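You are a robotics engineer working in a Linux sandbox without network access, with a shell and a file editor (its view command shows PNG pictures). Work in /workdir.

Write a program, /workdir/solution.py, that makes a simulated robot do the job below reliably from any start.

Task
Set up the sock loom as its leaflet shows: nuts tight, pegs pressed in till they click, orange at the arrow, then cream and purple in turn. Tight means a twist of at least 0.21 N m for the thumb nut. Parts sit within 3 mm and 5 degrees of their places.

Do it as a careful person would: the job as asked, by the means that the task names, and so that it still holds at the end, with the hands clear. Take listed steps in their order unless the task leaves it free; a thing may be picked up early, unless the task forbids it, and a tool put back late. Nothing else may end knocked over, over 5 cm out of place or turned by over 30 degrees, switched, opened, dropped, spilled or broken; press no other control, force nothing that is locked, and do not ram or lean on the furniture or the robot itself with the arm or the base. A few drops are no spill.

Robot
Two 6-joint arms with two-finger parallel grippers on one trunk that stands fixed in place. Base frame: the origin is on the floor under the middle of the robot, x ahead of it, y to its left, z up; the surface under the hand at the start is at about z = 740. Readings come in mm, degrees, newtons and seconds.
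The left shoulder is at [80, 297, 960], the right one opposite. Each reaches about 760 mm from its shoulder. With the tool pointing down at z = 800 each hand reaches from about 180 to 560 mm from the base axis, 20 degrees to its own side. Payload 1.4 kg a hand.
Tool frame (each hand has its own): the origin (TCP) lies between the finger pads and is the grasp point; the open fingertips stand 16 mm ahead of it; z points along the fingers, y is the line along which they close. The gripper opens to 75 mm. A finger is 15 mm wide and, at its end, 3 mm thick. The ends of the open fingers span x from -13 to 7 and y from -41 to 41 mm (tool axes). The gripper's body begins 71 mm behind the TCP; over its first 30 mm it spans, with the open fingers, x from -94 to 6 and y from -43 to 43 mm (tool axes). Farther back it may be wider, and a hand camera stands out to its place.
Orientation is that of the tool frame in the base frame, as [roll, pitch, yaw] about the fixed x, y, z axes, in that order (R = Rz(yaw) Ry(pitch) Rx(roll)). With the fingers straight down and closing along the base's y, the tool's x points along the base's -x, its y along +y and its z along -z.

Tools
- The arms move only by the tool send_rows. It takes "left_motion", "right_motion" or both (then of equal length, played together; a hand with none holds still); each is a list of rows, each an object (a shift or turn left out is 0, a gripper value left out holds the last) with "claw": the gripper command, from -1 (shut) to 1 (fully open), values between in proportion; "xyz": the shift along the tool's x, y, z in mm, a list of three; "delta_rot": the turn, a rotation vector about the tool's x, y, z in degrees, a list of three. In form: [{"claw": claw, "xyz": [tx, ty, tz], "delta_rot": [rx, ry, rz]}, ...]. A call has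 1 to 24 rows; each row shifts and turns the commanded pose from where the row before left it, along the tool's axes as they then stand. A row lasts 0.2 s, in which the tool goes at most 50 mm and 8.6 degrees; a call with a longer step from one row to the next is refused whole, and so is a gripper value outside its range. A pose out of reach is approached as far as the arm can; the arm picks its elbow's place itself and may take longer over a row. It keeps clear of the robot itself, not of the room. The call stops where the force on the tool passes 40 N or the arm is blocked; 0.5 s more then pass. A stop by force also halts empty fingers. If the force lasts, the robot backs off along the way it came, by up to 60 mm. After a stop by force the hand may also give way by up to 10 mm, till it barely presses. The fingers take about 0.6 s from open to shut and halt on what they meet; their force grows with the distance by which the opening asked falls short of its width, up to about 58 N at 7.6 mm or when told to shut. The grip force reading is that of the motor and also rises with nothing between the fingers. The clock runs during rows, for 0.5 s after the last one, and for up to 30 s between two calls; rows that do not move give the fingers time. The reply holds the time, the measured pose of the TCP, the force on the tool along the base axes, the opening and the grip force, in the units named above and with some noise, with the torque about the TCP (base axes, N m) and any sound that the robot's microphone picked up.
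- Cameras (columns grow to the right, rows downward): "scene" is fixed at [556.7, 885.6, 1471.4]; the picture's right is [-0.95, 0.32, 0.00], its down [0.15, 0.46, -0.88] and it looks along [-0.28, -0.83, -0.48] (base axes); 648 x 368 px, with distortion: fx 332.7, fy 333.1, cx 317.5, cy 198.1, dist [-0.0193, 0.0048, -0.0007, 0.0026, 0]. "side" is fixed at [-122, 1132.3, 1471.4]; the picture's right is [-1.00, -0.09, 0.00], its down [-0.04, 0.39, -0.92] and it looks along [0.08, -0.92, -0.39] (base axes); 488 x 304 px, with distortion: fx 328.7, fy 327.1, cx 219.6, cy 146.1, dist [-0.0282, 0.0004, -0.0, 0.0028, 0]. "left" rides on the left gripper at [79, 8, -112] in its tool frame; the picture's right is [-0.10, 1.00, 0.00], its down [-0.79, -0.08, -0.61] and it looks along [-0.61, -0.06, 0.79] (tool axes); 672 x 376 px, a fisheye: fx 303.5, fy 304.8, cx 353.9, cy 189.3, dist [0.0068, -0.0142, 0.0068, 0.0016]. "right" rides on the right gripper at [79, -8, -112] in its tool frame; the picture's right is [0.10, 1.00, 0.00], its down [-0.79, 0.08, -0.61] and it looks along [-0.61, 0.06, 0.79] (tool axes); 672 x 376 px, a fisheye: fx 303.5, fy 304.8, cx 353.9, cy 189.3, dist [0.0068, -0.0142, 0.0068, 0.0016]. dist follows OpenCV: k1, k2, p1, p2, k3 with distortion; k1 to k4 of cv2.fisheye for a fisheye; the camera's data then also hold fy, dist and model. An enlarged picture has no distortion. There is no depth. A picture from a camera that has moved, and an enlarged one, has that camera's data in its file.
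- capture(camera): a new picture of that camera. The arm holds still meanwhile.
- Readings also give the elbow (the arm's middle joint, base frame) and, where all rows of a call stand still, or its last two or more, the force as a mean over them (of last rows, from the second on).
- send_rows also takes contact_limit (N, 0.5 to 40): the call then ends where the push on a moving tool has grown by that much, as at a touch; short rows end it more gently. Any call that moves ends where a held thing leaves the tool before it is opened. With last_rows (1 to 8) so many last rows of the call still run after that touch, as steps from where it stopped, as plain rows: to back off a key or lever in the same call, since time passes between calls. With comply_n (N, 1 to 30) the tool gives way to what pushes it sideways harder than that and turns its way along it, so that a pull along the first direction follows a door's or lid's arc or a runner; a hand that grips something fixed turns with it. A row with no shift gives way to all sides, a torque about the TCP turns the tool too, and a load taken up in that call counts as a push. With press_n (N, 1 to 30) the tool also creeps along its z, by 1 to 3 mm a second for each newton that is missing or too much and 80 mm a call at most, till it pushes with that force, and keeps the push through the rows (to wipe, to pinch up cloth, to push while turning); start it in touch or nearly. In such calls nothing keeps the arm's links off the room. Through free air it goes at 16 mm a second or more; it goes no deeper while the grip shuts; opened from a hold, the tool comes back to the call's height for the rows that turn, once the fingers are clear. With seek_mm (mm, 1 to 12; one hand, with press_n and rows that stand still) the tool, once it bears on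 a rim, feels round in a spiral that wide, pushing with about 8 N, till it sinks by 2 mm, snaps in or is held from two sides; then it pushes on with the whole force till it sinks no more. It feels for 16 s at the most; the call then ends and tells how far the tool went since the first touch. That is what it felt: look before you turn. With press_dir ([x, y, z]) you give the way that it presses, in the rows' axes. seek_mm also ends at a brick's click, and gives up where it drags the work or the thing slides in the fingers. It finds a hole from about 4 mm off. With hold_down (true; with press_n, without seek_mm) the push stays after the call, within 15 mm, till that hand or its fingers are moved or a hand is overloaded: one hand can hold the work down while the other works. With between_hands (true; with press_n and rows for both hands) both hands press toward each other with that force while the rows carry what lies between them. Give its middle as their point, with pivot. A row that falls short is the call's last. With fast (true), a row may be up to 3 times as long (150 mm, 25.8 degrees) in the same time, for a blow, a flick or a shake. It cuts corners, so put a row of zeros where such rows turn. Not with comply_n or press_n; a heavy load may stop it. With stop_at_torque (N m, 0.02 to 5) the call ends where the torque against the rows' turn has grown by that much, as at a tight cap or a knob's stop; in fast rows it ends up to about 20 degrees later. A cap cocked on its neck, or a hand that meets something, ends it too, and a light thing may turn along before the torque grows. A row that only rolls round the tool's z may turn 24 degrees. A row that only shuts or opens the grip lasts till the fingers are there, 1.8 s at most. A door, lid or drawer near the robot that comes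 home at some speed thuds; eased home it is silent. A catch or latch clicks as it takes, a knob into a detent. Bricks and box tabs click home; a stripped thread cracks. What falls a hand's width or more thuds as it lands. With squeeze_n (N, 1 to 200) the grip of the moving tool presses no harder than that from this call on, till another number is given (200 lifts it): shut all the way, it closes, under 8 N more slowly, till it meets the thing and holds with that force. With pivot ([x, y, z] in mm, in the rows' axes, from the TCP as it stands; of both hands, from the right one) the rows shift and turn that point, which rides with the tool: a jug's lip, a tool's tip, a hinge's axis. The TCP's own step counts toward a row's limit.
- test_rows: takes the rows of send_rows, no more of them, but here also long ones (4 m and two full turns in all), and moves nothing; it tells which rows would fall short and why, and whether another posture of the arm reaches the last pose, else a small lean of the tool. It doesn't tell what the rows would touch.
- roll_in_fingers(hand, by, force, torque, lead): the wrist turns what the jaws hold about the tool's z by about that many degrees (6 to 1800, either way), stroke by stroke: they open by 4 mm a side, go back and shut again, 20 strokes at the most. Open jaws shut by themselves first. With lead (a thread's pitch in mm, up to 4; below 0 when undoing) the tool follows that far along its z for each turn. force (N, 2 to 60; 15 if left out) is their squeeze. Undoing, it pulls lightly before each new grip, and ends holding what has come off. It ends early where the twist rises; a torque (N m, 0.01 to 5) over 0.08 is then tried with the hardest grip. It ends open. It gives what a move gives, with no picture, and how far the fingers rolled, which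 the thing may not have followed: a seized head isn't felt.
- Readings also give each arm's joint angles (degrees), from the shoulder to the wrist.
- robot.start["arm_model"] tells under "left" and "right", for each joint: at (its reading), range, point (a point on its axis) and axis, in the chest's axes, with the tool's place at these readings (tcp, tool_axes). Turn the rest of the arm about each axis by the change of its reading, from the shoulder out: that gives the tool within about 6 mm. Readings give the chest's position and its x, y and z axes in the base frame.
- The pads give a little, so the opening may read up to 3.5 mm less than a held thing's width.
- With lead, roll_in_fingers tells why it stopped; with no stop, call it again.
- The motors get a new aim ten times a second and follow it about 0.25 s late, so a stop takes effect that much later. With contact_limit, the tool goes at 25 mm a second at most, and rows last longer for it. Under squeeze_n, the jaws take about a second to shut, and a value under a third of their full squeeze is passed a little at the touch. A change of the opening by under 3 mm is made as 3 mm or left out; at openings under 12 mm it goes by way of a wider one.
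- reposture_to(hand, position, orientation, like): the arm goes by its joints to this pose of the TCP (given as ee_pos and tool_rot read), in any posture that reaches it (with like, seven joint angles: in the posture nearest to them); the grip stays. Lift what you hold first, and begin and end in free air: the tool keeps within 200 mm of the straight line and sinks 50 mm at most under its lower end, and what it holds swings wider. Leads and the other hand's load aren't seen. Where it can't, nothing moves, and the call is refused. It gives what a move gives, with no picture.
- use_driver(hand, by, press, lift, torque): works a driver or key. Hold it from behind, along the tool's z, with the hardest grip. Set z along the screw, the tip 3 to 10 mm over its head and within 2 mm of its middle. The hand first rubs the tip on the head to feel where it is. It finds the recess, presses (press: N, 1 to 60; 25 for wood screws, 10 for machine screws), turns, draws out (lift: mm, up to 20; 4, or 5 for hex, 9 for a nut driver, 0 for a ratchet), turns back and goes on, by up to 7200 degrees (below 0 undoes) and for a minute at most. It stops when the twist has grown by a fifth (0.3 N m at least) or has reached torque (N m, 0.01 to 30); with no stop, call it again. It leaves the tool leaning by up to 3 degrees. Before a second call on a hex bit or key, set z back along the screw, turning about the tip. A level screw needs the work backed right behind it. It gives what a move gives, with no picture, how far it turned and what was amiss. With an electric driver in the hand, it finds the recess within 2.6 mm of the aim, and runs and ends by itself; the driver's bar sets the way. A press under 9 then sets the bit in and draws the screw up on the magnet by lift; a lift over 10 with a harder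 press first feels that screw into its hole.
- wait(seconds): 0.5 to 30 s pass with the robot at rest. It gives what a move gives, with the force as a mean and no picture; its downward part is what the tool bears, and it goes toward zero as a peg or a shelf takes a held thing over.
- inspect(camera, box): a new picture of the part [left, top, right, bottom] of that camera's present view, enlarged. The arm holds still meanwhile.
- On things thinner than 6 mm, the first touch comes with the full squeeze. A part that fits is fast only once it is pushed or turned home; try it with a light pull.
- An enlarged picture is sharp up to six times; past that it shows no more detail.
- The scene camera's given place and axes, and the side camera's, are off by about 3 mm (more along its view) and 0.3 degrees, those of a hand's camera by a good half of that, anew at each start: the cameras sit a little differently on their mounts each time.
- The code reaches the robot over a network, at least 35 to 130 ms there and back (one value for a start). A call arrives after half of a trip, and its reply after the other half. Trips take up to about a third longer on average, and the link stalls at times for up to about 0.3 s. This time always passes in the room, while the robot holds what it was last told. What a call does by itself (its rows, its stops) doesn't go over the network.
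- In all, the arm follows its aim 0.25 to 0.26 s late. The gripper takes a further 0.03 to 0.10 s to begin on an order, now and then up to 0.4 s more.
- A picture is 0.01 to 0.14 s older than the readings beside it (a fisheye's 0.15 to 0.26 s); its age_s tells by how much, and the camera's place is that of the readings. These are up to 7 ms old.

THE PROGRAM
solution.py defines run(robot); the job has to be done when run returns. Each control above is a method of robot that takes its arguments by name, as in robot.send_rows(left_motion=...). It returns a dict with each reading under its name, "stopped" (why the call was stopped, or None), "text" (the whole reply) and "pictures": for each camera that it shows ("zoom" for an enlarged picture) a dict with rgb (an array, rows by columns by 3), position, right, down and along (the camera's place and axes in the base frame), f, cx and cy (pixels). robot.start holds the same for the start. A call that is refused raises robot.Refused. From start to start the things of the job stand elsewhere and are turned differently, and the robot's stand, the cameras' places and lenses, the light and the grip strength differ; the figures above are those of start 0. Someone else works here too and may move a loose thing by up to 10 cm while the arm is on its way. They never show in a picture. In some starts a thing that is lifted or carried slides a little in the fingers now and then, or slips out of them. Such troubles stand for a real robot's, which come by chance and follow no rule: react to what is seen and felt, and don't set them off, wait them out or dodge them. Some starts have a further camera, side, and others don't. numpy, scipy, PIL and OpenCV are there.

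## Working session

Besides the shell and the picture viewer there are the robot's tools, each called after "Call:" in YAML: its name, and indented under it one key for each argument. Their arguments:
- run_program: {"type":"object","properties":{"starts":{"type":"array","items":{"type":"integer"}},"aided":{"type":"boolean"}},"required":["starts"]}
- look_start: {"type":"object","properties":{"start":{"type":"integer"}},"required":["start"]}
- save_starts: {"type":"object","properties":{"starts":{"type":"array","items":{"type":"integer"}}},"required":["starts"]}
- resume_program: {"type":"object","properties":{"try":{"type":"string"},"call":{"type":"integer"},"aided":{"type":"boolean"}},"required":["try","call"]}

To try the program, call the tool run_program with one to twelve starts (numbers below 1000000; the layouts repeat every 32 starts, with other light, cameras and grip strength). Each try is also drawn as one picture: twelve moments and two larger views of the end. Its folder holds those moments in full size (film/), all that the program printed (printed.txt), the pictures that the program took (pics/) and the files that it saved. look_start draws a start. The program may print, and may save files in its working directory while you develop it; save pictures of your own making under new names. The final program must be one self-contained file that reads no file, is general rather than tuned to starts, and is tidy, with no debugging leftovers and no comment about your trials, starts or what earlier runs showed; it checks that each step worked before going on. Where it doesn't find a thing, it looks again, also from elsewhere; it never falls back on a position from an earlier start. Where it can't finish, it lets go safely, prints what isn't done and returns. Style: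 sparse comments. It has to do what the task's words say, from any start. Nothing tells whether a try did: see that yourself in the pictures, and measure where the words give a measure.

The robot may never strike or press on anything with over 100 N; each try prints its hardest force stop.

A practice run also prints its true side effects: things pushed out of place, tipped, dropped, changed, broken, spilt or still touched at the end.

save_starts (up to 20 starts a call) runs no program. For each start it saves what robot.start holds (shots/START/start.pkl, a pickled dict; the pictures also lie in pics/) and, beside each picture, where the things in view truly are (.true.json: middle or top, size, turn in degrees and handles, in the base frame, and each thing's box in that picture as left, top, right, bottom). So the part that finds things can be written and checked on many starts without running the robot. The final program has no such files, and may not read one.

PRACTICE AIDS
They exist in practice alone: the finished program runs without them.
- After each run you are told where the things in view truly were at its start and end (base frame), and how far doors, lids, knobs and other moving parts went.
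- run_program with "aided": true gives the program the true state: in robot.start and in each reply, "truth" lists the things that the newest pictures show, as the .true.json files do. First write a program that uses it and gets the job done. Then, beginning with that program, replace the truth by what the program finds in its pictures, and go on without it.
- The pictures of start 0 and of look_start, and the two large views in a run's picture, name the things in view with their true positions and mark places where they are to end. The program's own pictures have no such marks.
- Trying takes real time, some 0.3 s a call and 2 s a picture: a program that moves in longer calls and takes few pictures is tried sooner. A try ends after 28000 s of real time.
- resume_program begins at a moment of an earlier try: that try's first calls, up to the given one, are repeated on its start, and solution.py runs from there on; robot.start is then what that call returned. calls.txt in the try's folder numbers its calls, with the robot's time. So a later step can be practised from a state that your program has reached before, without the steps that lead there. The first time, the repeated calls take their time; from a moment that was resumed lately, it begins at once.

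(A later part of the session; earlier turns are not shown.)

Call:
run_program:
  starts: [19,23,51,25,57,48,233,265,297,99,166,56]

```text
start 19: the program ran to its end; ended at 3331 s after 1841 calls; force stops 0; side effects: none; picture: runs/039_start19/film.png
truly, at the start (base frame, mm): loom bridge middle [334.0, -239.0, 755.0], turned -89.0 degrees; loom bridge middle [405.0, -288.0, 757.0], turned -90.0 degrees; thumb nut middle [444.0, -137.0, 758.0], turned 179.0 degrees; thumb nut middle [439.0, -193.0, 758.0], turned 132.0 degrees; loom peg middle [549.0, 243.0, 758.0], turned 96.0 degrees; loom peg middle [515.0, -558.0, 753.0], turned -67.0 degrees; loom peg middle [421.0, 98.0, 758.0], turned -117.0 degrees; loom peg middle [441.0, -369.0, 758.0], turned -104.0 degrees; loom peg middle [430.0, 211.0, 758.0], turned -97.0 degrees; loom peg middle [352.0, -490.0, 758.0], turned -161.0 degrees; loom peg middle [463.0, 135.0, 779.0], turned -90.0 degrees; loom peg middle [463.0, -415.0, 779.0], turned -90.0 degrees; loom peg middle [496.0, 100.0, 758.0], turned -93.0 degrees; loom peg middle [528.0, -383.0, 758.0], turned -90.0 degrees; loom peg middle [565.0, 180.0, 779.0], turned -90.0 degrees; loom peg middle [530.0, -504.0, 758.0], turned -124.0 degrees
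truly, at the end (base frame, mm): loom bridge middle [540.0, 12.0, 765.0], turned 90.0 degrees; loom bridge middle [540.0, -293.0, 765.0], turned -89.0 degrees; thumb nut middle [539.0, 33.0, 778.0], turned 108.0 degrees; thumb nut middle [539.0, -313.0, 778.0], turned 122.0 degrees; loom peg middle [506.0, -50.0, 787.0], turned -165.0 degrees; loom peg middle [506.0, -80.0, 787.0], turned 151.0 degrees; loom peg middle [506.0, -170.0, 787.0], turned 32.0 degrees; loom peg middle [506.0, -140.0, 787.0], turned -143.0 degrees; loom peg middle [572.0, -110.0, 787.0], turned -114.0 degrees; loom peg middle [506.0, -200.0, 787.0], turned -152.0 degrees; loom peg middle [506.0, -230.0, 787.0], turned -127.0 degrees; loom peg middle [539.0, -259.0, 787.0], turned 47.0 degrees; loom peg middle [572.0, -230.0, 787.0], turned -156.0 degrees; loom peg middle [572.0, -81.0, 787.0], turned -116.0 degrees; loom peg middle [506.0, -110.0, 788.0], turned -72.0 degrees; loom peg middle [572.0, -201.0, 787.0], turned -2.0 degrees

start 23: the program ran to its end; ended at 3755 s after 2151 calls; force stops 0; side effects: none; picture: runs/039_start23/film.png
truly, at the start (base frame, mm): loom bridge middle [302.0, 118.0, 757.0], turned 50.0 degrees; loom bridge middle [392.0, -236.0, 757.0], turned -90.0 degrees; thumb nut middle [370.0, -12.0, 758.0], turned -144.0 degrees; thumb nut middle [365.0, -80.0, 758.0], turned -90.0 degrees; loom peg middle [466.0, 312.0, 758.0], turned 92.0 degrees; loom peg middle [401.0, -416.0, 758.0], turned -114.0 degrees; loom peg middle [309.0, 242.0, 758.0], turned -9.0 degrees; loom peg middle [339.0, -278.0, 758.0], turned 100.0 degrees; loom peg middle [436.0, 365.0, 757.0], turned -176.0 degrees; loom peg middle [283.0, -367.0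, 754.0], turned 147.0 degrees; loom peg middle [432.0, 193.0, 758.0], turned -113.0 degrees; loom peg middle [413.0, -315.0, 779.0], turned -90.0 degrees; loom peg middle [481.0, 235.0, 779.0], turned -90.0 degrees; loom peg middle [479.0, -270.0, 758.0], turned -26.0 degrees; loom peg middle [515.0, 280.0, 779.0], turned -90.0 degrees; loom peg middle [467.0, -411.0, 758.0], turned 157.0 degrees
truly, at the end (base frame, mm): loom bridge middle [489.0, 114.0, 765.0], turned 90.0 degrees; loom bridge middle [489.0, -192.0, 765.0], turned -90.0 degrees; thumb nut middle [490.0, -212.0, 778.0], turned -121.0 degrees; thumb nut middle [489.0, 134.0, 778.0], turned -67.0 degrees; loom peg middle [456.0, 51.0, 787.0], turned 135.0 degrees; loom peg middle [457.0, -99.0, 788.0], turned -138.0 degrees; loom peg middle [457.0, -129.0, 787.0], turned 8.0 degrees; loom peg middle [523.0, -99.0, 787.0], turned 27.0 degrees; loom peg middle [457.0, -69.0, 787.0], turned 152.0 degrees; loom peg middle [523.0, 21.0, 787.0], turned 177.0 degrees; loom peg middle [522.0, -9.0, 787.0], turned 161.0 degrees; loom peg middle [490.0, -158.0, 787.0], turned 33.0 degrees; loom peg middle [456.0, -9.0, 787.0], turned -37.0 degrees; loom peg middle [456.0, 21.0, 787.0], turned 175.0 degrees; loom peg middle [522.0, 51.0, 787.0], turned -58.0 degrees; loom peg middle [457.0, -39.0, 787.0], turned 31.0 degrees

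start 51: the program ran to its end; ended at 3326 s after 1816 calls; force stops 0; side effects: none; picture: runs/039_start51/film.png
truly, at the start (base frame, mm): loom bridge middle [334.0, -239.0, 755.0], turned -89.0 degrees; loom bridge middle [405.0, -288.0, 757.0], turned -90.0 degrees; thumb nut middle [444.0, -137.0, 758.0], turned 179.0 degrees; thumb nut middle [439.0, -193.0, 758.0], turned 132.0 degrees; loom peg middle [549.0, 243.0, 758.0], turned 96.0 degrees; loom peg middle [514.0, -559.0, 753.0], turned -67.0 degrees; loom peg middle [421.0, 98.0, 758.0], turned -117.0 degrees; loom peg middle [440.0, -369.0, 758.0], turned -104.0 degrees; loom peg middle [430.0, 211.0, 758.0], turned -97.0 degrees; loom peg middle [352.0, -491.0, 758.0], turned -161.0 degrees; loom peg middle [463.0, 135.0, 779.0], turned -90.0 degrees; loom peg middle [463.0, -415.0, 779.0], turned -90.0 degrees; loom peg middle [496.0, 100.0, 758.0], turned -93.0 degrees; loom peg middle [528.0, -383.0, 758.0], turned -90.0 degrees; loom peg middle [565.0, 180.0, 779.0], turned -90.0 degrees; loom peg middle [530.0, -504.0, 758.0], turned -124.0 degrees
truly, at the end (base frame, mm): loom bridge middle [540.0, 13.0, 765.0], turned 90.0 degrees; loom bridge middle [539.0, -292.0, 765.0], turned -90.0 degrees; thumb nut middle [539.0, 34.0, 778.0], turned 173.0 degrees; thumb nut middle [539.0, -312.0, 778.0], turned -179.0 degrees; loom peg middle [506.0, -49.0, 787.0], turned -165.0 degrees; loom peg middle [506.0, -79.0, 787.0], turned 164.0 degrees; loom peg middle [506.0, -229.0, 787.0], turned 26.0 degrees; loom peg middle [506.0, -139.0, 787.0], turned -146.0 degrees; loom peg middle [572.0, -109.0, 787.0], turned -142.0 degrees; loom peg middle [506.0, -199.0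, 787.0], turned -152.0 degrees; loom peg middle [506.0, -169.0, 787.0], turned -118.0 degrees; loom peg middle [539.0, -258.0, 787.0], turned -74.0 degrees; loom peg middle [572.0, -229.0, 787.0], turned 173.0 degrees; loom peg middle [572.0, -139.0, 787.0], turned -147.0 degrees; loom peg middle [506.0, -109.0, 787.0], turned -72.0 degrees; loom peg middle [572.0, -199.0, 787.0], turned 1.0 degrees

start 25: the program ran to its end; ended at 2509 s after 1317 calls; force stops 1, the hardest at 40 N; side effects: none; picture: runs/039_start25/film.png
truly, at the start (base frame, mm): loom bridge middle [306.0, 98.0, 757.0], turned 51.0 degrees; loom bridge middle [326.0, -230.0, 757.0], turned 173.0 degrees; thumb nut middle [304.0, -43.0, 758.0], turned 0.0 degrees; thumb nut middle [300.0, -96.0, 758.0], turned -165.0 degrees; loom peg middle [321.0, 325.0, 755.0], turned 122.0 degrees; loom peg middle [411.0, -446.0, 758.0], turned -106.0 degrees; loom peg middle [295.0, 185.0, 779.0], turned -90.0 degrees; loom peg middle [295.0, -365.0, 779.0], turned -90.0 degrees; loom peg middle [259.0, 244.0, 758.0], turned -2.0 degrees; loom peg middle [358.0, -443.0, 758.0], turned -95.0 degrees; loom peg middle [383.0, 153.0, 758.0], turned -96.0 degrees; loom peg middle [353.0, -305.0, 758.0], turned -39.0 degrees; loom peg middle [431.0, 185.0, 779.0], turned -90.0 degrees; loom peg middle [405.0, -322.0, 758.0], turned -88.0 degrees; loom peg middle [482.0, 285.0, 758.0], turned -117.0 degrees; loom peg middle [465.0, -410.0, 779.0], turned -90.0 degrees
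truly, at the end (base frame, mm): loom bridge middle [439.0, 64.0, 765.0], turned 89.0 degrees; loom bridge middle [437.0, -242.0, 765.0], turned -90.0 degrees; thumb nut middle [437.0, -262.0, 778.0], turned -12.0 degrees; thumb nut middle [439.0, 84.0, 778.0], turned 97.0 degrees; loom peg middle [321.0, 332.0, 753.0], turned 130.0 degrees; loom peg middle [407.0, -445.0, 758.0], turned -106.0 degrees; loom peg middle [294.0, 186.0, 779.0], turned -90.0 degrees; loom peg middle [292.0, -364.0, 779.0], turned -90.0 degrees; loom peg middle [259.0, 245.0, 758.0], turned -2.0 degrees; loom peg middle [354.0, -442.0, 758.0], turned -95.0 degrees; loom peg middle [382.0, 154.0, 758.0], turned -97.0 degrees; loom peg middle [305.0, -78.0, 759.0], turned 119.0 degrees; loom peg middle [430.0, 186.0, 779.0], turned -90.0 degrees; loom peg middle [612.0, -280.0, 747.0], turned -2.0 degrees; loom peg middle [482.0, 285.0, 758.0], turned -117.0 degrees; loom peg middle [461.0, -410.0, 779.0], turned -90.0 degrees

start 57: the program ran to its end; ended at 2490 s after 1274 calls; force stops 0; side effects: none; picture: runs/039_start57/film.png
truly, at the start (base frame, mm): loom bridge middle [306.0, 99.0, 757.0], turned 51.0 degrees; loom bridge middle [326.0, -230.0, 757.0], turned 173.0 degrees; thumb nut middle [304.0, -43.0, 758.0], turned 0.0 degrees; thumb nut middle [300.0, -96.0, 758.0], turned -165.0 degrees; loom peg middle [321.0, 325.0, 755.0], turned 122.0 degrees; loom peg middle [412.0, -446.0, 758.0], turned -106.0 degrees; loom peg middle [295.0, 185.0, 779.0], turned -90.0 degrees; loom peg middle [295.0, -365.0, 779.0], turned -90.0 degrees; loom peg middle [259.0, 244.0, 758.0], turned -2.0 degrees; loom peg middle [358.0, -443.0, 758.0], turned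 -95.0 degrees; loom peg middle [383.0, 153.0, 758.0], turned -96.0 degrees; loom peg middle [353.0, -305.0, 758.0], turned -39.0 degrees; loom peg middle [431.0, 185.0, 779.0], turned -90.0 degrees; loom peg middle [405.0, -322.0, 758.0], turned -88.0 degrees; loom peg middle [482.0, 285.0, 758.0], turned -117.0 degrees; loom peg middle [465.0, -410.0, 779.0], turned -90.0 degrees
truly, at the end (base frame, mm): loom bridge middle [441.0, 64.0, 765.0], turned 90.0 degrees; loom bridge middle [439.0, -242.0, 765.0], turned -90.0 degrees; thumb nut middle [441.0, 84.0, 778.0], turned -38.0 degrees; thumb nut middle [440.0, -262.0, 778.0], turned -178.0 degrees; loom peg middle [321.0, 331.0, 753.0], turned 130.0 degrees; loom peg middle [412.0, -446.0, 758.0], turned -106.0 degrees; loom peg middle [295.0, 185.0, 779.0], turned -90.0 degrees; loom peg middle [295.0, -365.0, 779.0], turned -90.0 degrees; loom peg middle [259.0, 244.0, 758.0], turned -2.0 degrees; loom peg middle [358.0, -443.0, 758.0], turned -95.0 degrees; loom peg middle [383.0, 153.0, 758.0], turned -96.0 degrees; loom peg middle [353.0, -305.0, 758.0], turned -39.0 degrees; loom peg middle [431.0, 185.0, 779.0], turned -90.0 degrees; loom peg middle [610.0, -244.0, 748.0], turned 178.0 degrees; loom peg middle [482.0, 285.0, 758.0], turned -117.0 degrees; loom peg middle [465.0, -410.0, 779.0], turned -90.0 degrees

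start 48: the program ran to its end; ended at 1336 s after 676 calls; force stops 0; side effects: none; picture: runs/039_start48/film.png
truly, at the start (base frame, mm): loom bridge middle [339.0, 49.0, 757.0], turned 115.0 degrees; loom bridge middle [321.0, -249.0, 757.0], turned -101.0 degrees; thumb nut middle [335.0, -46.0, 758.0], turned -125.0 degrees; thumb nut middle [315.0, -130.0, 758.0], turned -90.0 degrees; loom peg middle [417.0, 277.0, 758.0], turned 98.0 degrees; loom peg middle [412.0, -446.0, 758.0], turned -93.0 degrees; loom peg middle [329.0, 138.0, 758.0], turned -12.0 degrees; loom peg middle [284.0, -318.0, 758.0], turned 115.0 degrees; loom peg middle [317.0, 267.0, 758.0], turned 89.0 degrees; loom peg middle [346.0, -450.0, 758.0], turned -105.0 degrees; loom peg middle [367.0, 142.0, 758.0], turned -96.0 degrees; loom peg middle [363.0, -365.0, 779.0], turned -90.0 degrees; loom peg middle [431.0, 185.0, 779.0], turned -90.0 degrees; loom peg middle [494.0, -328.0, 758.0], turned -122.0 degrees; loom peg middle [487.0, 260.0, 758.0], turned 88.0 degrees; loom peg middle [456.0, -459.0, 758.0], turned -140.0 degrees
truly, at the end (base frame, mm): loom bridge middle [441.0, 64.0, 765.0], turned 90.0 degrees; loom bridge middle [439.0, -243.0, 765.0], turned -90.0 degrees; thumb nut middle [439.0, -262.0, 778.0], turned -137.0 degrees; thumb nut middle [441.0, 84.0, 778.0], turned -97.0 degrees; loom peg middle [417.0, 277.0, 758.0], turned 98.0 degrees; loom peg middle [412.0, -446.0, 758.0], turned -93.0 degrees; loom peg middle [329.0, 139.0, 758.0], turned -12.0 degrees; loom peg middle [342.0, -278.0, 759.0], turned 149.0 degrees; loom peg middle [317.0, 267.0, 758.0], turned 89.0 degrees; loom peg middle [346.0, -450.0, 758.0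], turned -105.0 degrees; loom peg middle [367.0, 142.0, 758.0], turned -96.0 degrees; loom peg middle [363.0, -365.0, 779.0], turned -90.0 degrees; loom peg middle [431.0, 185.0, 779.0], turned -90.0 degrees; loom peg middle [494.0, -328.0, 758.0], turned -122.0 degrees; loom peg middle [487.0, 260.0, 758.0], turned 88.0 degrees; loom peg middle [456.0, -459.0, 758.0], turned -140.0 degrees

start 233: the program ran to its end; ended at 4010 s after 2184 calls; force stops 0; side effects: none; picture: runs/039_start233/film.png
truly, at the start (base frame, mm): loom bridge middle [386.0, 120.0, 756.0], turned -104.0 degrees; loom bridge middle [684.0, -95.0, 757.0], turned -93.0 degrees; thumb nut middle [460.0, 50.0, 758.0], turned -54.0 degrees; thumb nut middle [432.0, -39.0, 758.0], turned -171.0 degrees; loom peg middle [581.0, 323.0, 758.0], turned -145.0 degrees; loom peg middle [547.0, -360.0, 779.0], turned -90.0 degrees; loom peg middle [482.0, 182.0, 758.0], turned 27.0 degrees; loom peg middle [445.0, -315.0, 779.0], turned -90.0 degrees; loom peg middle [458.0, 327.0, 758.0], turned 152.0 degrees; loom peg middle [487.0, -392.0, 758.0], turned -99.0 degrees; loom peg middle [520.0, 189.0, 758.0], turned 151.0 degrees; loom peg middle [513.0, -315.0, 779.0], turned -90.0 degrees; loom peg middle [578.0, 193.0, 758.0], turned 142.0 degrees; loom peg middle [560.0, -275.0, 758.0], turned -141.0 degrees; loom peg middle [642.0, 312.0, 758.0], turned -87.0 degrees; loom peg middle [563.0, -424.0, 758.0], turned 126.0 degrees
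truly, at the end (base frame, mm): loom bridge middle [590.0, 114.0, 765.0], turned 90.0 degrees; loom bridge middle [590.0, -192.0, 765.0], turned -90.0 degrees; thumb nut middle [590.0, -212.0, 778.0], turned -74.0 degrees; thumb nut middle [590.0, 134.0, 778.0], turned -150.0 degrees; loom peg middle [557.0, 51.0, 787.0], turned 139.0 degrees; loom peg middle [557.0, -39.0, 787.0], turned -30.0 degrees; loom peg middle [623.0, 51.0, 787.0], turned -11.0 degrees; loom peg middle [557.0, -99.0, 787.0], turned 22.0 degrees; loom peg middle [557.0, -9.0, 787.0], turned 134.0 degrees; loom peg middle [623.0, -39.0, 787.0], turned -153.0 degrees; loom peg middle [557.0, -129.0, 787.0], turned -177.0 degrees; loom peg middle [590.0, -158.0, 787.0], turned -14.0 degrees; loom peg middle [557.0, -69.0, 787.0], turned 149.0 degrees; loom peg middle [623.0, -99.0, 787.0], turned -177.0 degrees; loom peg middle [623.0, -129.0, 787.0], turned -118.0 degrees; loom peg middle [557.0, 21.0, 787.0], turned -164.0 degrees

start 265: the program ran to its end; ended at 4043 s after 2324 calls; force stops 0; side effects: none; picture: runs/039_start265/film.png
truly, at the start (base frame, mm): loom bridge middle [386.0, 120.0, 756.0], turned -104.0 degrees; loom bridge middle [684.0, -95.0, 757.0], turned -93.0 degrees; thumb nut middle [460.0, 50.0, 758.0], turned -54.0 degrees; thumb nut middle [432.0, -39.0, 758.0], turned -171.0 degrees; loom peg middle [581.0, 323.0, 758.0], turned -145.0 degrees; loom peg middle [547.0, -360.0, 779.0], turned -90.0 degrees; loom peg middle [482.0, 182.0, 758.0], turned 27.0 degrees; loom peg middle [445.0, -315.0, 779.0], turned -90.0 degrees; loom peg middle [459.0, 327.0, 758.0], turned 151.0 degrees; loom peg middle [487.0, -392.0, 758.0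], turned -99.0 degrees; loom peg middle [520.0, 189.0, 758.0], turned 151.0 degrees; loom peg middle [513.0, -315.0, 779.0], turned -90.0 degrees; loom peg middle [578.0, 193.0, 758.0], turned 142.0 degrees; loom peg middle [560.0, -275.0, 758.0], turned -141.0 degrees; loom peg middle [642.0, 312.0, 758.0], turned -87.0 degrees; loom peg middle [563.0, -424.0, 758.0], turned 126.0 degrees
truly, at the end (base frame, mm): loom bridge middle [591.0, 112.0, 765.0], turned 90.0 degrees; loom bridge middle [590.0, -194.0, 765.0], turned -90.0 degrees; thumb nut middle [590.0, 133.0, 778.0], turned -93.0 degrees; thumb nut middle [590.0, -213.0, 778.0], turned -124.0 degrees; loom peg middle [557.0, 50.0, 787.0], turned 138.0 degrees; loom peg middle [557.0, -100.0, 787.0], turned -24.0 degrees; loom peg middle [623.0, 50.0, 787.0], turned -10.0 degrees; loom peg middle [557.0, -40.0, 787.0], turned 15.0 degrees; loom peg middle [557.0, -10.0, 787.0], turned 132.0 degrees; loom peg middle [623.0, -40.0, 787.0], turned 28.0 degrees; loom peg middle [557.0, -130.0, 787.0], turned 3.0 degrees; loom peg middle [590.0, -160.0, 787.0], turned -16.0 degrees; loom peg middle [557.0, -70.0, 787.0], turned 149.0 degrees; loom peg middle [557.0, 20.0, 787.0], turned 137.0 degrees; loom peg middle [623.0, -130.0, 787.0], turned -149.0 degrees; loom peg middle [623.0, -100.0, 787.0], turned -115.0 degrees

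start 297: the program ran to its end; ended at 3495 s after 1968 calls; force stops 0; side effects: none; picture: runs/039_start297/film.png
truly, at the start (base frame, mm): loom bridge middle [386.0, 120.0, 756.0], turned -104.0 degrees; loom bridge middle [684.0, -95.0, 757.0], turned -93.0 degrees; thumb nut middle [460.0, 50.0, 758.0], turned -54.0 degrees; thumb nut middle [432.0, -39.0, 758.0], turned -171.0 degrees; loom peg middle [581.0, 323.0, 758.0], turned -145.0 degrees; loom peg middle [547.0, -360.0, 779.0], turned -90.0 degrees; loom peg middle [482.0, 182.0, 758.0], turned 27.0 degrees; loom peg middle [445.0, -315.0, 779.0], turned -90.0 degrees; loom peg middle [458.0, 327.0, 758.0], turned 152.0 degrees; loom peg middle [487.0, -392.0, 758.0], turned -99.0 degrees; loom peg middle [520.0, 189.0, 758.0], turned 151.0 degrees; loom peg middle [513.0, -315.0, 779.0], turned -90.0 degrees; loom peg middle [578.0, 193.0, 758.0], turned 142.0 degrees; loom peg middle [560.0, -275.0, 758.0], turned -141.0 degrees; loom peg middle [642.0, 312.0, 758.0], turned -87.0 degrees; loom peg middle [563.0, -424.0, 758.0], turned 126.0 degrees
truly, at the end (base frame, mm): loom bridge middle [590.0, 114.0, 765.0], turned 91.0 degrees; loom bridge middle [590.0, -192.0, 765.0], turned -90.0 degrees; thumb nut middle [590.0, -212.0, 778.0], turned -96.0 degrees; thumb nut middle [590.0, 134.0, 778.0], turned 176.0 degrees; loom peg middle [557.0, 51.0, 788.0], turned 139.0 degrees; loom peg middle [557.0, -39.0, 787.0], turned -29.0 degrees; loom peg middle [623.0, 51.0, 787.0], turned -10.0 degrees; loom peg middle [557.0, -99.0, 787.0], turned 8.0 degrees; loom peg middle [557.0, -9.0, 787.0], turned 133.0 degrees; loom peg middle [622.0, -39.0, 787.0],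 turned 117.0 degrees; loom peg middle [557.0, -69.0, 787.0], turned 158.0 degrees; loom peg middle [590.0, -158.0, 787.0], turned -16.0 degrees; loom peg middle [557.0, -129.0, 788.0], turned -146.0 degrees; loom peg middle [623.0, -99.0, 787.0], turned -146.0 degrees; loom peg middle [623.0, -129.0, 787.0], turned -178.0 degrees; loom peg middle [557.0, 21.0, 787.0], turned 162.0 degrees

start 99: the program ran to its end; ended at 2365 s after 1250 calls; force stops 0; side effects: sl peg11 on the floor; picture: runs/039_start99/film.png
truly, at the start (base frame, mm): loom bridge middle [328.0, 120.0, 753.0], turned 93.0 degrees; loom bridge middle [411.0, -373.0, 757.0], turned 25.0 degrees; thumb nut middle [448.0, -139.0, 758.0], turned 80.0 degrees; thumb nut middle [446.0, -234.0, 758.0], turned -163.0 degrees; loom peg middle [523.0, 211.0, 758.0], turned 56.0 degrees; loom peg middle [506.0, -610.0, 753.0], turned -167.0 degrees; loom peg middle [395.0, 85.0, 779.0], turned -90.0 degrees; loom peg middle [410.0, -435.0, 758.0], turned -91.0 degrees; loom peg middle [450.0, 228.0, 754.0], turned 156.0 degrees; loom peg middle [415.0, -550.0, 758.0], turned -118.0 degrees; loom peg middle [463.0, 85.0, 779.0], turned -90.0 degrees; loom peg middle [463.0, -465.0, 779.0], turned -90.0 degrees; loom peg middle [481.0, 52.0, 758.0], turned -105.0 degrees; loom peg middle [551.0, -432.0, 758.0], turned -100.0 degrees; loom peg middle [557.0, 189.0, 758.0], turned -171.0 degrees; loom peg middle [565.0, -510.0, 779.0], turned -90.0 degrees
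truly, at the end (base frame, mm): loom bridge middle [539.0, -36.0, 765.0], turned 90.0 degrees; loom bridge middle [539.0, -342.0, 765.0], turned -90.0 degrees; thumb nut middle [539.0, -362.0, 778.0], turned 95.0 degrees; thumb nut middle [539.0, -16.0, 778.0], turned -169.0 degrees; loom peg middle [506.0, -99.0, 787.0], turned -109.0 degrees; loom peg middle [506.0, -610.0, 754.0], turned -167.0 degrees; loom peg middle [506.0, -159.0, 787.0], turned -119.0 degrees; loom peg middle [410.0, -435.0, 758.0], turned -92.0 degrees; loom peg middle [506.0, -279.0, 787.0], turned 108.0 degrees; loom peg middle [415.0, -550.0, 758.0], turned -118.0 degrees; loom peg middle [506.0, -219.0, 787.0], turned -125.0 degrees; loom peg middle [463.0, -465.0, 779.0], turned -90.0 degrees; loom peg middle [572.0, -279.0, 787.0], turned -160.0 degrees; loom peg middle [551.0, -432.0, 758.0], turned -100.0 degrees; loom peg middle [467.0, 423.0, 8.0], turned -44.0 degrees; loom peg middle [565.0, -510.0, 779.0], turned -90.0 degrees

start 166: the program ran to its end; ended at 1931 s after 1010 calls; force stops 0; side effects: none; picture: runs/039_start166/film.png
truly, at the start (base frame, mm): loom bridge middle [255.0, 62.0, 757.0], turned -90.0 degrees; loom bridge middle [501.0, -222.0, 757.0], turned -108.0 degrees; thumb nut middle [265.0, -50.0, 758.0], turned -90.0 degrees; thumb nut middle [252.0, -146.0, 758.0], turned -43.0 degrees; loom peg middle [361.0, 340.0, 747.0], turned 79.0 degrees; loom peg middle [381.0, -547.0, 747.0], turned -65.0 degrees; loom peg middle [210.0, 213.0, 758.0], turned -166.0 degrees; loom peg middle [245.0, -365.0, 779.0], turned -90.0 degrees; loom peg middle [287.0, 303.0, 758.0], turned -9.0 degrees; loom peg middle [241.0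, -535.0, 747.0], turned 89.0 degrees; loom peg middle [313.0, 185.0, 779.0], turned -90.0 degrees; loom peg middle [306.0, -335.0, 758.0], turned -90.0 degrees; loom peg middle [381.0, 185.0, 779.0], turned -90.0 degrees; loom peg middle [381.0, -365.0, 779.0], turned -90.0 degrees; loom peg middle [467.0, 296.0, 758.0], turned -105.0 degrees; loom peg middle [430.0, -483.0, 758.0], turned -112.0 degrees
truly, at the end (base frame, mm): loom bridge middle [389.0, -243.0, 765.0], turned -90.0 degrees; loom bridge middle [390.0, 63.0, 765.0], turned 90.0 degrees; thumb nut middle [391.0, 84.0, 778.0], turned -126.0 degrees; thumb nut middle [389.0, -262.0, 778.0], turned -57.0 degrees; loom peg middle [357.0, 1.0, 787.0], turned 90.0 degrees; loom peg middle [381.0, -547.0, 747.0], turned -65.0 degrees; loom peg middle [357.0, -179.0, 787.0], turned -21.0 degrees; loom peg middle [245.0, -365.0, 779.0], turned -90.0 degrees; loom peg middle [423.0, -59.0, 787.0], turned 120.0 degrees; loom peg middle [241.0, -535.0, 747.0], turned 89.0 degrees; loom peg middle [357.0, -59.0, 787.0], turned -21.0 degrees; loom peg middle [306.0, -335.0, 758.0], turned -90.0 degrees; loom peg middle [423.0, 1.0, 787.0], turned -10.0 degrees; loom peg middle [381.0, -365.0, 779.0], turned -90.0 degrees; loom peg middle [357.0, -119.0, 787.0], turned -70.0 degrees; loom peg middle [430.0, -483.0, 758.0], turned -112.0 degrees

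start 56: the program ran to its end; ended at 3015 s after 1719 calls; force stops 0; side effects: none; picture: runs/039_start56/film.png
truly, at the start (base frame, mm): loom bridge middle [349.0, -61.0, 757.0], turned -111.0 degrees; loom bridge middle [653.0, -215.0, 757.0], turned 165.0 degrees; thumb nut middle [386.0, -164.0, 758.0], turned -75.0 degrees; thumb nut middle [413.0, -246.0, 758.0], turned 128.0 degrees; loom peg middle [462.0, 184.0, 758.0], turned 68.0 degrees; loom peg middle [481.0, -561.0, 758.0], turned -98.0 degrees; loom peg middle [359.0, 60.0, 758.0], turned -122.0 degrees; loom peg middle [395.0, -465.0, 779.0], turned -90.0 degrees; loom peg middle [361.0, 129.0, 758.0], turned -173.0 degrees; loom peg middle [398.0, -545.0, 758.0], turned -91.0 degrees; loom peg middle [450.0, 39.0, 758.0], turned -44.0 degrees; loom peg middle [450.0, -378.0, 758.0], turned 120.0 degrees; loom peg middle [516.0, 46.0, 758.0], turned -119.0 degrees; loom peg middle [505.0, -428.0, 758.0], turned -108.0 degrees; loom peg middle [586.0, 167.0, 758.0], turned -118.0 degrees; loom peg middle [583.0, -585.0, 758.0], turned -27.0 degrees
truly, at the end (base frame, mm): loom bridge middle [539.0, -342.0, 765.0], turned -89.0 degrees; loom bridge middle [540.0, -36.0, 765.0], turned 90.0 degrees; thumb nut middle [539.0, -16.0, 778.0], turned -20.0 degrees; thumb nut middle [539.0, -362.0, 778.0], turned 113.0 degrees; loom peg middle [506.0, -99.0, 787.0], turned 129.0 degrees; loom peg middle [572.0, -249.0, 787.0], turned -159.0 degrees; loom peg middle [506.0, -159.0, 787.0], turned -177.0 degrees; loom peg middle [506.0, -249.0, 787.0], turned 36.0 degrees; loom peg middle [572.0, -99.0, 787.0], turned 128.0 degrees; loom peg middle [506.0, -129.0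, 787.0], turned 5.0 degrees; loom peg middle [506.0, -279.0, 788.0], turned -14.0 degrees; loom peg middle [540.0, -70.0, 787.0], turned 101.0 degrees; loom peg middle [572.0, -159.0, 787.0], turned -179.0 degrees; loom peg middle [506.0, -189.0, 787.0], turned 1.0 degrees; loom peg middle [572.0, -279.0, 787.0], turned -163.0 degrees; loom peg middle [572.0, -189.0, 787.0], turned 87.0 degrees
```

```bash
cd /workdir; cp -r src old/src_039; for r in runs/039_*; do echo $r $(grep "MODE" $r/log.txt) $(tail -2 $r/log.txt | cut -c1-110); done; for s in 19 23 51; do echo == $s; grep -h "bias\|press\|rock\|draws_out" runs/039_start$s/log.txt | sed 's/draws_out/d/; s/ w .*//; s/depth //; s/ ()//' | tr -s ' ' | tr '\n' ';' | sed 's/SNAP[^;]*;/SNAP\n/g'; done
```

```text
runs/039_start166 MODE F 0.0 Not done: 1 x purple peg not fitted; 8 x cream peg not fitted END t1931 open {'brown': 0, 'brass': 0, 'orange': 0, 'purple': 1, 'cream': 8} tight 2 fails 0 cpu 202 MB 298
runs/039_start19 MODE J 0.0 The loom is set up. END t3330 open {'brown': 0, 'brass': 0, 'orange': 0, 'purple': 0, 'cream': 0} tight 2 fails 0 cpu 229 MB 360
runs/039_start23 MODE J 0.0 The loom is set up. END t3755 open {'brown': 0, 'brass': 0, 'orange': 0, 'purple': 0, 'cream': 0} tight 2 fails 6 cpu 277 MB 286
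runs/039_start233 MODE F 0.0 The loom is set up. END t4010 open {'brown': 0, 'brass': 0, 'orange': 0, 'purple': 0, 'cream': 0} tight 2 fails 7 cpu 284 MB 375
runs/039_start25 MODE G 0.0 Not done: 1 x orange peg not fitted; 7 x purple peg not fitted; 8 x cream peg not fitted END t2509 open {'brown': 0, 'brass': 0, 'orange': 1, 'purple': 7, 'cream': 8} tight 2 fails 0 cpu 335 MB 264
runs/039_start265 MODE F 0.0 The loom is set up. END t4043 open {'brown': 0, 'brass': 0, 'orange': 0, 'purple': 0, 'cream': 0} tight 2 fails 9 cpu 300 MB 336
runs/039_start297 MODE F 0.0 The loom is set up. END t3495 open {'brown': 0, 'brass': 0, 'orange': 0, 'purple': 0, 'cream': 0} tight 2 fails 7 cpu 257 MB 320
runs/039_start48 MODE G 0.0 Not done: 1 x orange peg not fitted; 7 x purple peg not fitted; 8 x cream peg not fitted END t1336 open {'brown': 0, 'brass': 0, 'orange': 1, 'purple': 7, 'cream': 8} tight 2 fails 0 cpu 184 MB 265
runs/039_start51 MODE J 0.0 The loom is set up. END t3326 open {'brown': 0, 'brass': 0, 'orange': 0, 'purple': 0, 'cream': 0} tight 2 fails 2 cpu 228 MB 355
runs/039_start56 MODE F 0.0 The loom is set up. END t3015 open {'brown': 0, 'brass': 0, 'orange': 0, 'purple': 0, 'cream': 0} tight 2 fails 2 cpu 223 MB 318
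runs/039_start57 MODE G 0.0 Not done: 1 x orange peg not fitted; 7 x purple peg not fitted; 8 x cream peg not fitted END t2490 open {'brown': 0, 'brass': 0, 'orange': 1, 'purple': 7, 'cream': 8} tight 2 fails 0 cpu 371 MB 263
runs/039_start99 MODE F 0.0 Not done: 1 x purple peg not fitted; 8 x cream peg not fitted END t2364 open {'brown': 0, 'brass': 0, 'orange': 0, 'purple': 1, 'cream': 8} tight 2 fails 1 cpu 263 MB 289
== 19
 press F 20 0.4 none; d True ; press F 12 10.6 SNAP
 bias 1.6 N at 103; press F 12 9.7 SNAP
 bias 1.6 N at 147; press F 16 9.6 SNAP
 bias 2.6 N at 360; press F 16 10.2 SNAP
 bias 3.2 N at 157; press F 20 8.1 none; rock F 20 10.4 SNAP
 press F 16 9.9 SNAP
 press F 16 9.6 SNAP
 bias 2.7 N at 177; press F 12 9.7 SNAP
 bias 2.0 N at 200; press F 20 10.8 none; rock F 31 15.1 none; d True ; press F 20 0.6 none; d True ; bias 3.0 N at 245; press F 20 10.1 none; rock F 31 13.4 none; d True ; bias 3.0 N at 322; press F 20 6.6 none (0,); rock F 22 19.2 SNAP
 bias 1.5 N at 255; press F 12 9.0 SNAP
 bias 1.8 N at 157; press F 20 5.4 none; rock F 31 10.6 SNAP
 bias 2.0 N at 290; press F 16 8.9 SNAP
 bias 2.3 N at 251; press F 20 4.9 none; rock F 31 5.5 none; d False ; press F 20 9.7 none; rock F 22 13.4 SNAP
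 press F 20 9.5 none; rock F 29 9.7 none; d True ; bias 2.9 N at 115; press F 16 9.1 SNAP
 bias 1.9 N at 182; press F 16 10.0 SNAP
 bias 1.6 N at 336; press F 16 10.2 SNAP
== 23
 press F 20 2.4 none; d True ; press F 12 11.0 SNAP
 bias 1.6 N at 103; press F 12 9.5 SNAP
 bias 1.6 N at 147; press F 20 6.6 none; rock F 22 10.9 SNAP
 bias 2.6 N at 360; press F 16 10.3 SNAP
 bias 3.2 N at 157; press F 16 7.0 none; rock F 31 13.0 SNAP
 press F 16 10.2 SNAP
 press F 12 12.0 SNAP
 bias 2.7 N at 177; press F 12 6.8 none; rock F 31 14.0 SNAP
 bias 2.0 N at 200; press F 20 10.3 none; rock F 31 11.8 none; d True ; press F 16 10.8 SNAP
 bias 3.0 N at 245; press F 20 7.6 none; rock F 22 10.9 SNAP
 bias 3.0 N at 322; press F 12 12.1 SNAP
 bias 1.5 N at 255; press F 12 10.6 SNAP
 bias 1.8 N at 157; press F 20 7.8 none; rock F 22 9.4 SNAP
 bias 2.0 N at 290; press F 20 10.1 none; rock F 31 10.3 none; d False ; press F 20 9.9 none; rock F 31 10.0 none; d True ; d True ; bias 2.3 N at 251; press F 20 9.4 none; rock F 31 10.0 none; d False ; press F 20 9.9 none; rock F 31 10.1 none; d False ; press F 20 10.8 none; rock F 31 11.0 none; d True ; press F 20 8.9 none; rock F 31 9.4 none; d True ; d True ; bias 2.9 N at 115; press F 12 6.3 none (0,); rock F 31 6.8 none (0,); d False ; press F 20 7.2 none (0,); rock F 31 14.8 SNAP
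 bias 1.9 N at 182; press F 12 10.0 SNAP
 bias 1.6 N at 336; press F 16 10.0 SNAP
== 51
 press F 16 9.3 SNAP
 press F 12 9.1 SNAP
 bias 1.6 N at 103; press F 16 9.2 SNAP
 bias 1.6 N at 147; press F 16 9.8 SNAP
 bias 2.6 N at 360; press F 16 9.8 SNAP
 bias 3.2 N at 157; press F 16 5.5 none; rock F 14 9.2 SNAP
 press F 12 9.5 SNAP
 press F 16 9.9 SNAP
 bias 2.7 N at 177; press F 20 9.1 none; rock F 31 10.2 none; d False ; press F 20 7.9 none; rock F 31 10.0 none; d True ; bias 2.0 N at 200; press F 20 5.4 none (0,); rock F 31 6.3 none (0,); d False ; press F 20 11.0 none (0,); rock F 31 15.3 SNAP
 press F 16 8.4 SNAP
 bias 3.0 N at 245; press F 20 6.5 none; rock F 31 7.6 none; d False ; press F 20 10.6 none; rock F 22 13.5 SNAP
 bias 3.0 N at 322; press F 12 9.6 SNAP
 bias 1.5 N at 255; press F 16 10.0 SNAP
 bias 1.8 N at 157; press F 20 8.7 SNAP
 bias 2.0 N at 290; press F 16 9.3 SNAP
 bias 2.3 N at 251; press F 12 8.9 SNAP
```

```bash
cd /workdir && tail -42 runs/039_start166/log.txt | cut -c1-170
```

```text
      measure 0.91 p [-0.1 -0.1 11.3] b 20.2 side -7.5 v89
      measure 0.86 p [ 0.1 -0.2 11.5] b 19.5 side -7.7 v90
   enter [-33. -30.] yaw -55 q2 69 [0. 0.] seen [ 2.   0.1 -3.6] IN
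      ! t1399 heard: snap
   press F 12 depth 10.2 SNAP ()
t1406 PICK left purple [123.5 340.3 758.5] h-57 e1 s0.78 yaw -57 lean 49 side 0 open 27 w 13 cost 12.7 d0.7 head v91
   got w 13.3 p [ 0.5 -0.5 11.6] b -40.0 side -0.0 
   swipe to 30.0 from -40
      wall [ 97.9 330.5 809.1] yaw -90 lean 5 side 0 gain 67 n 15
      measure 0.99 p [-0.5 -0.  11.2] b 29.8 side 3.6 v93
      measure 0.93 p [ 0.5 -0.1 11.9] b 27.3 side 3.8 v95
      measure 0.86 p [ 0.   0.2 11.6] b 28.4 side 3.4 v96
   enter [ 33. -30.] yaw -49 q2 65 [0. 0.] seen [ 1.5  1.5 -1.3] miss
      measure 0.90 p [ 0.4 -0.  11.8] b 27.5 side 4.0 v98
      measure 0.97 p [-0.5 -0.1 11.7] b 29.3 side 4.1 v99
      measure 0.87 p [-0.2  0.2 12. ] b 27.9 side 3.4 v100
   enter [ 33. -30.] yaw -49 q2 70 [-0.5 -0.8] seen [ 2.9 -0.4 -3.9] IN
      ! t1488 heard: snap
   press F 16 depth 10.6 SNAP ()
t1495 CARRY left purple [-181.3  302.1  758. ] h-73 e-2 s0.64 yaw 9 lean -5 side -2 open 67 w 51 cost 2.6 d0.7  v101
   got w 51.3 p [-4.9 19.6  9.9] b 65.2 side -90.0 
   laid yaw -160 lean 20 side -0 [-96.8  31.  799.1]
t1542 PICK right purple [-102.5   27.8  757.7] h117 e-1 s0.87 yaw 117 lean 31 side 0 open 27 w 13 cost 6.9 d0.7 head v104
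   got w 13.3 p [ 0.1  0.1 11.8] b -60.0 side -0.0 
   swipe to 10.0 from -60
      wall [-36.8 -62.3 816.8] yaw 0 lean -15 side 0 gain 67 n 15
      measure 0.97 p [-2.3 -0.1 11.2] b 10.7 side 5.1 v106
      measure 0.94 p [-2.5 -0.  11. ] b 11.2 side 5.2 v108
      measure 0.74 p [-1.9 -0.2 11.4] b 9.0 side 5.6 v109
   enter [-33.1 -89.9] yaw 23 q2 124 [0. 0.] seen [ 1.7 -0.  -4.4] IN
      ! t1615 heard: snap
   press F 16 depth 9.6 SNAP ()
t1661 survey {'brown': 0, 'brass': 0, 'orange': 0, 'purple': 0, 'cream': 8, None: 0} v120
t1696 survey {'brown': 0, 'brass': 0, 'orange': 0, 'purple': 0, 'cream': 8, None: 0} v128
t1736 survey {'brown': 0, 'brass': 0, 'orange': 0, 'purple': 0, 'cream': 8, None: 0} v136
t1774 survey {'brown': 0, 'brass': 0, 'orange': 0, 'purple': 0, 'cream': 8, None: 0} v144
t1815 survey {'brown': 0, 'brass': 0, 'orange': 0, 'purple': 0, 'cream': 8, None: 0} v153
t1851 survey {'brown': 0, 'brass': 0, 'orange': 0, 'purple': 0, 'cream': 8, None: 0} v161
t1881 survey {'brown': 0, 'brass': 0, 'orange': 0, 'purple': 0, 'cream': 8, None: 0} v168
t1924 survey {'brown': 0, 'brass': 0, 'orange': 0, 'purple': 0, 'cream': 8, None: 0} v178
Not done: 1 x purple peg not fitted; 8 x cream peg not fitted
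END t1931 open {'brown': 0, 'brass': 0, 'orange': 0, 'purple': 1, 'cream': 8} tight 2 fails 0 cpu 202 MB 298
```

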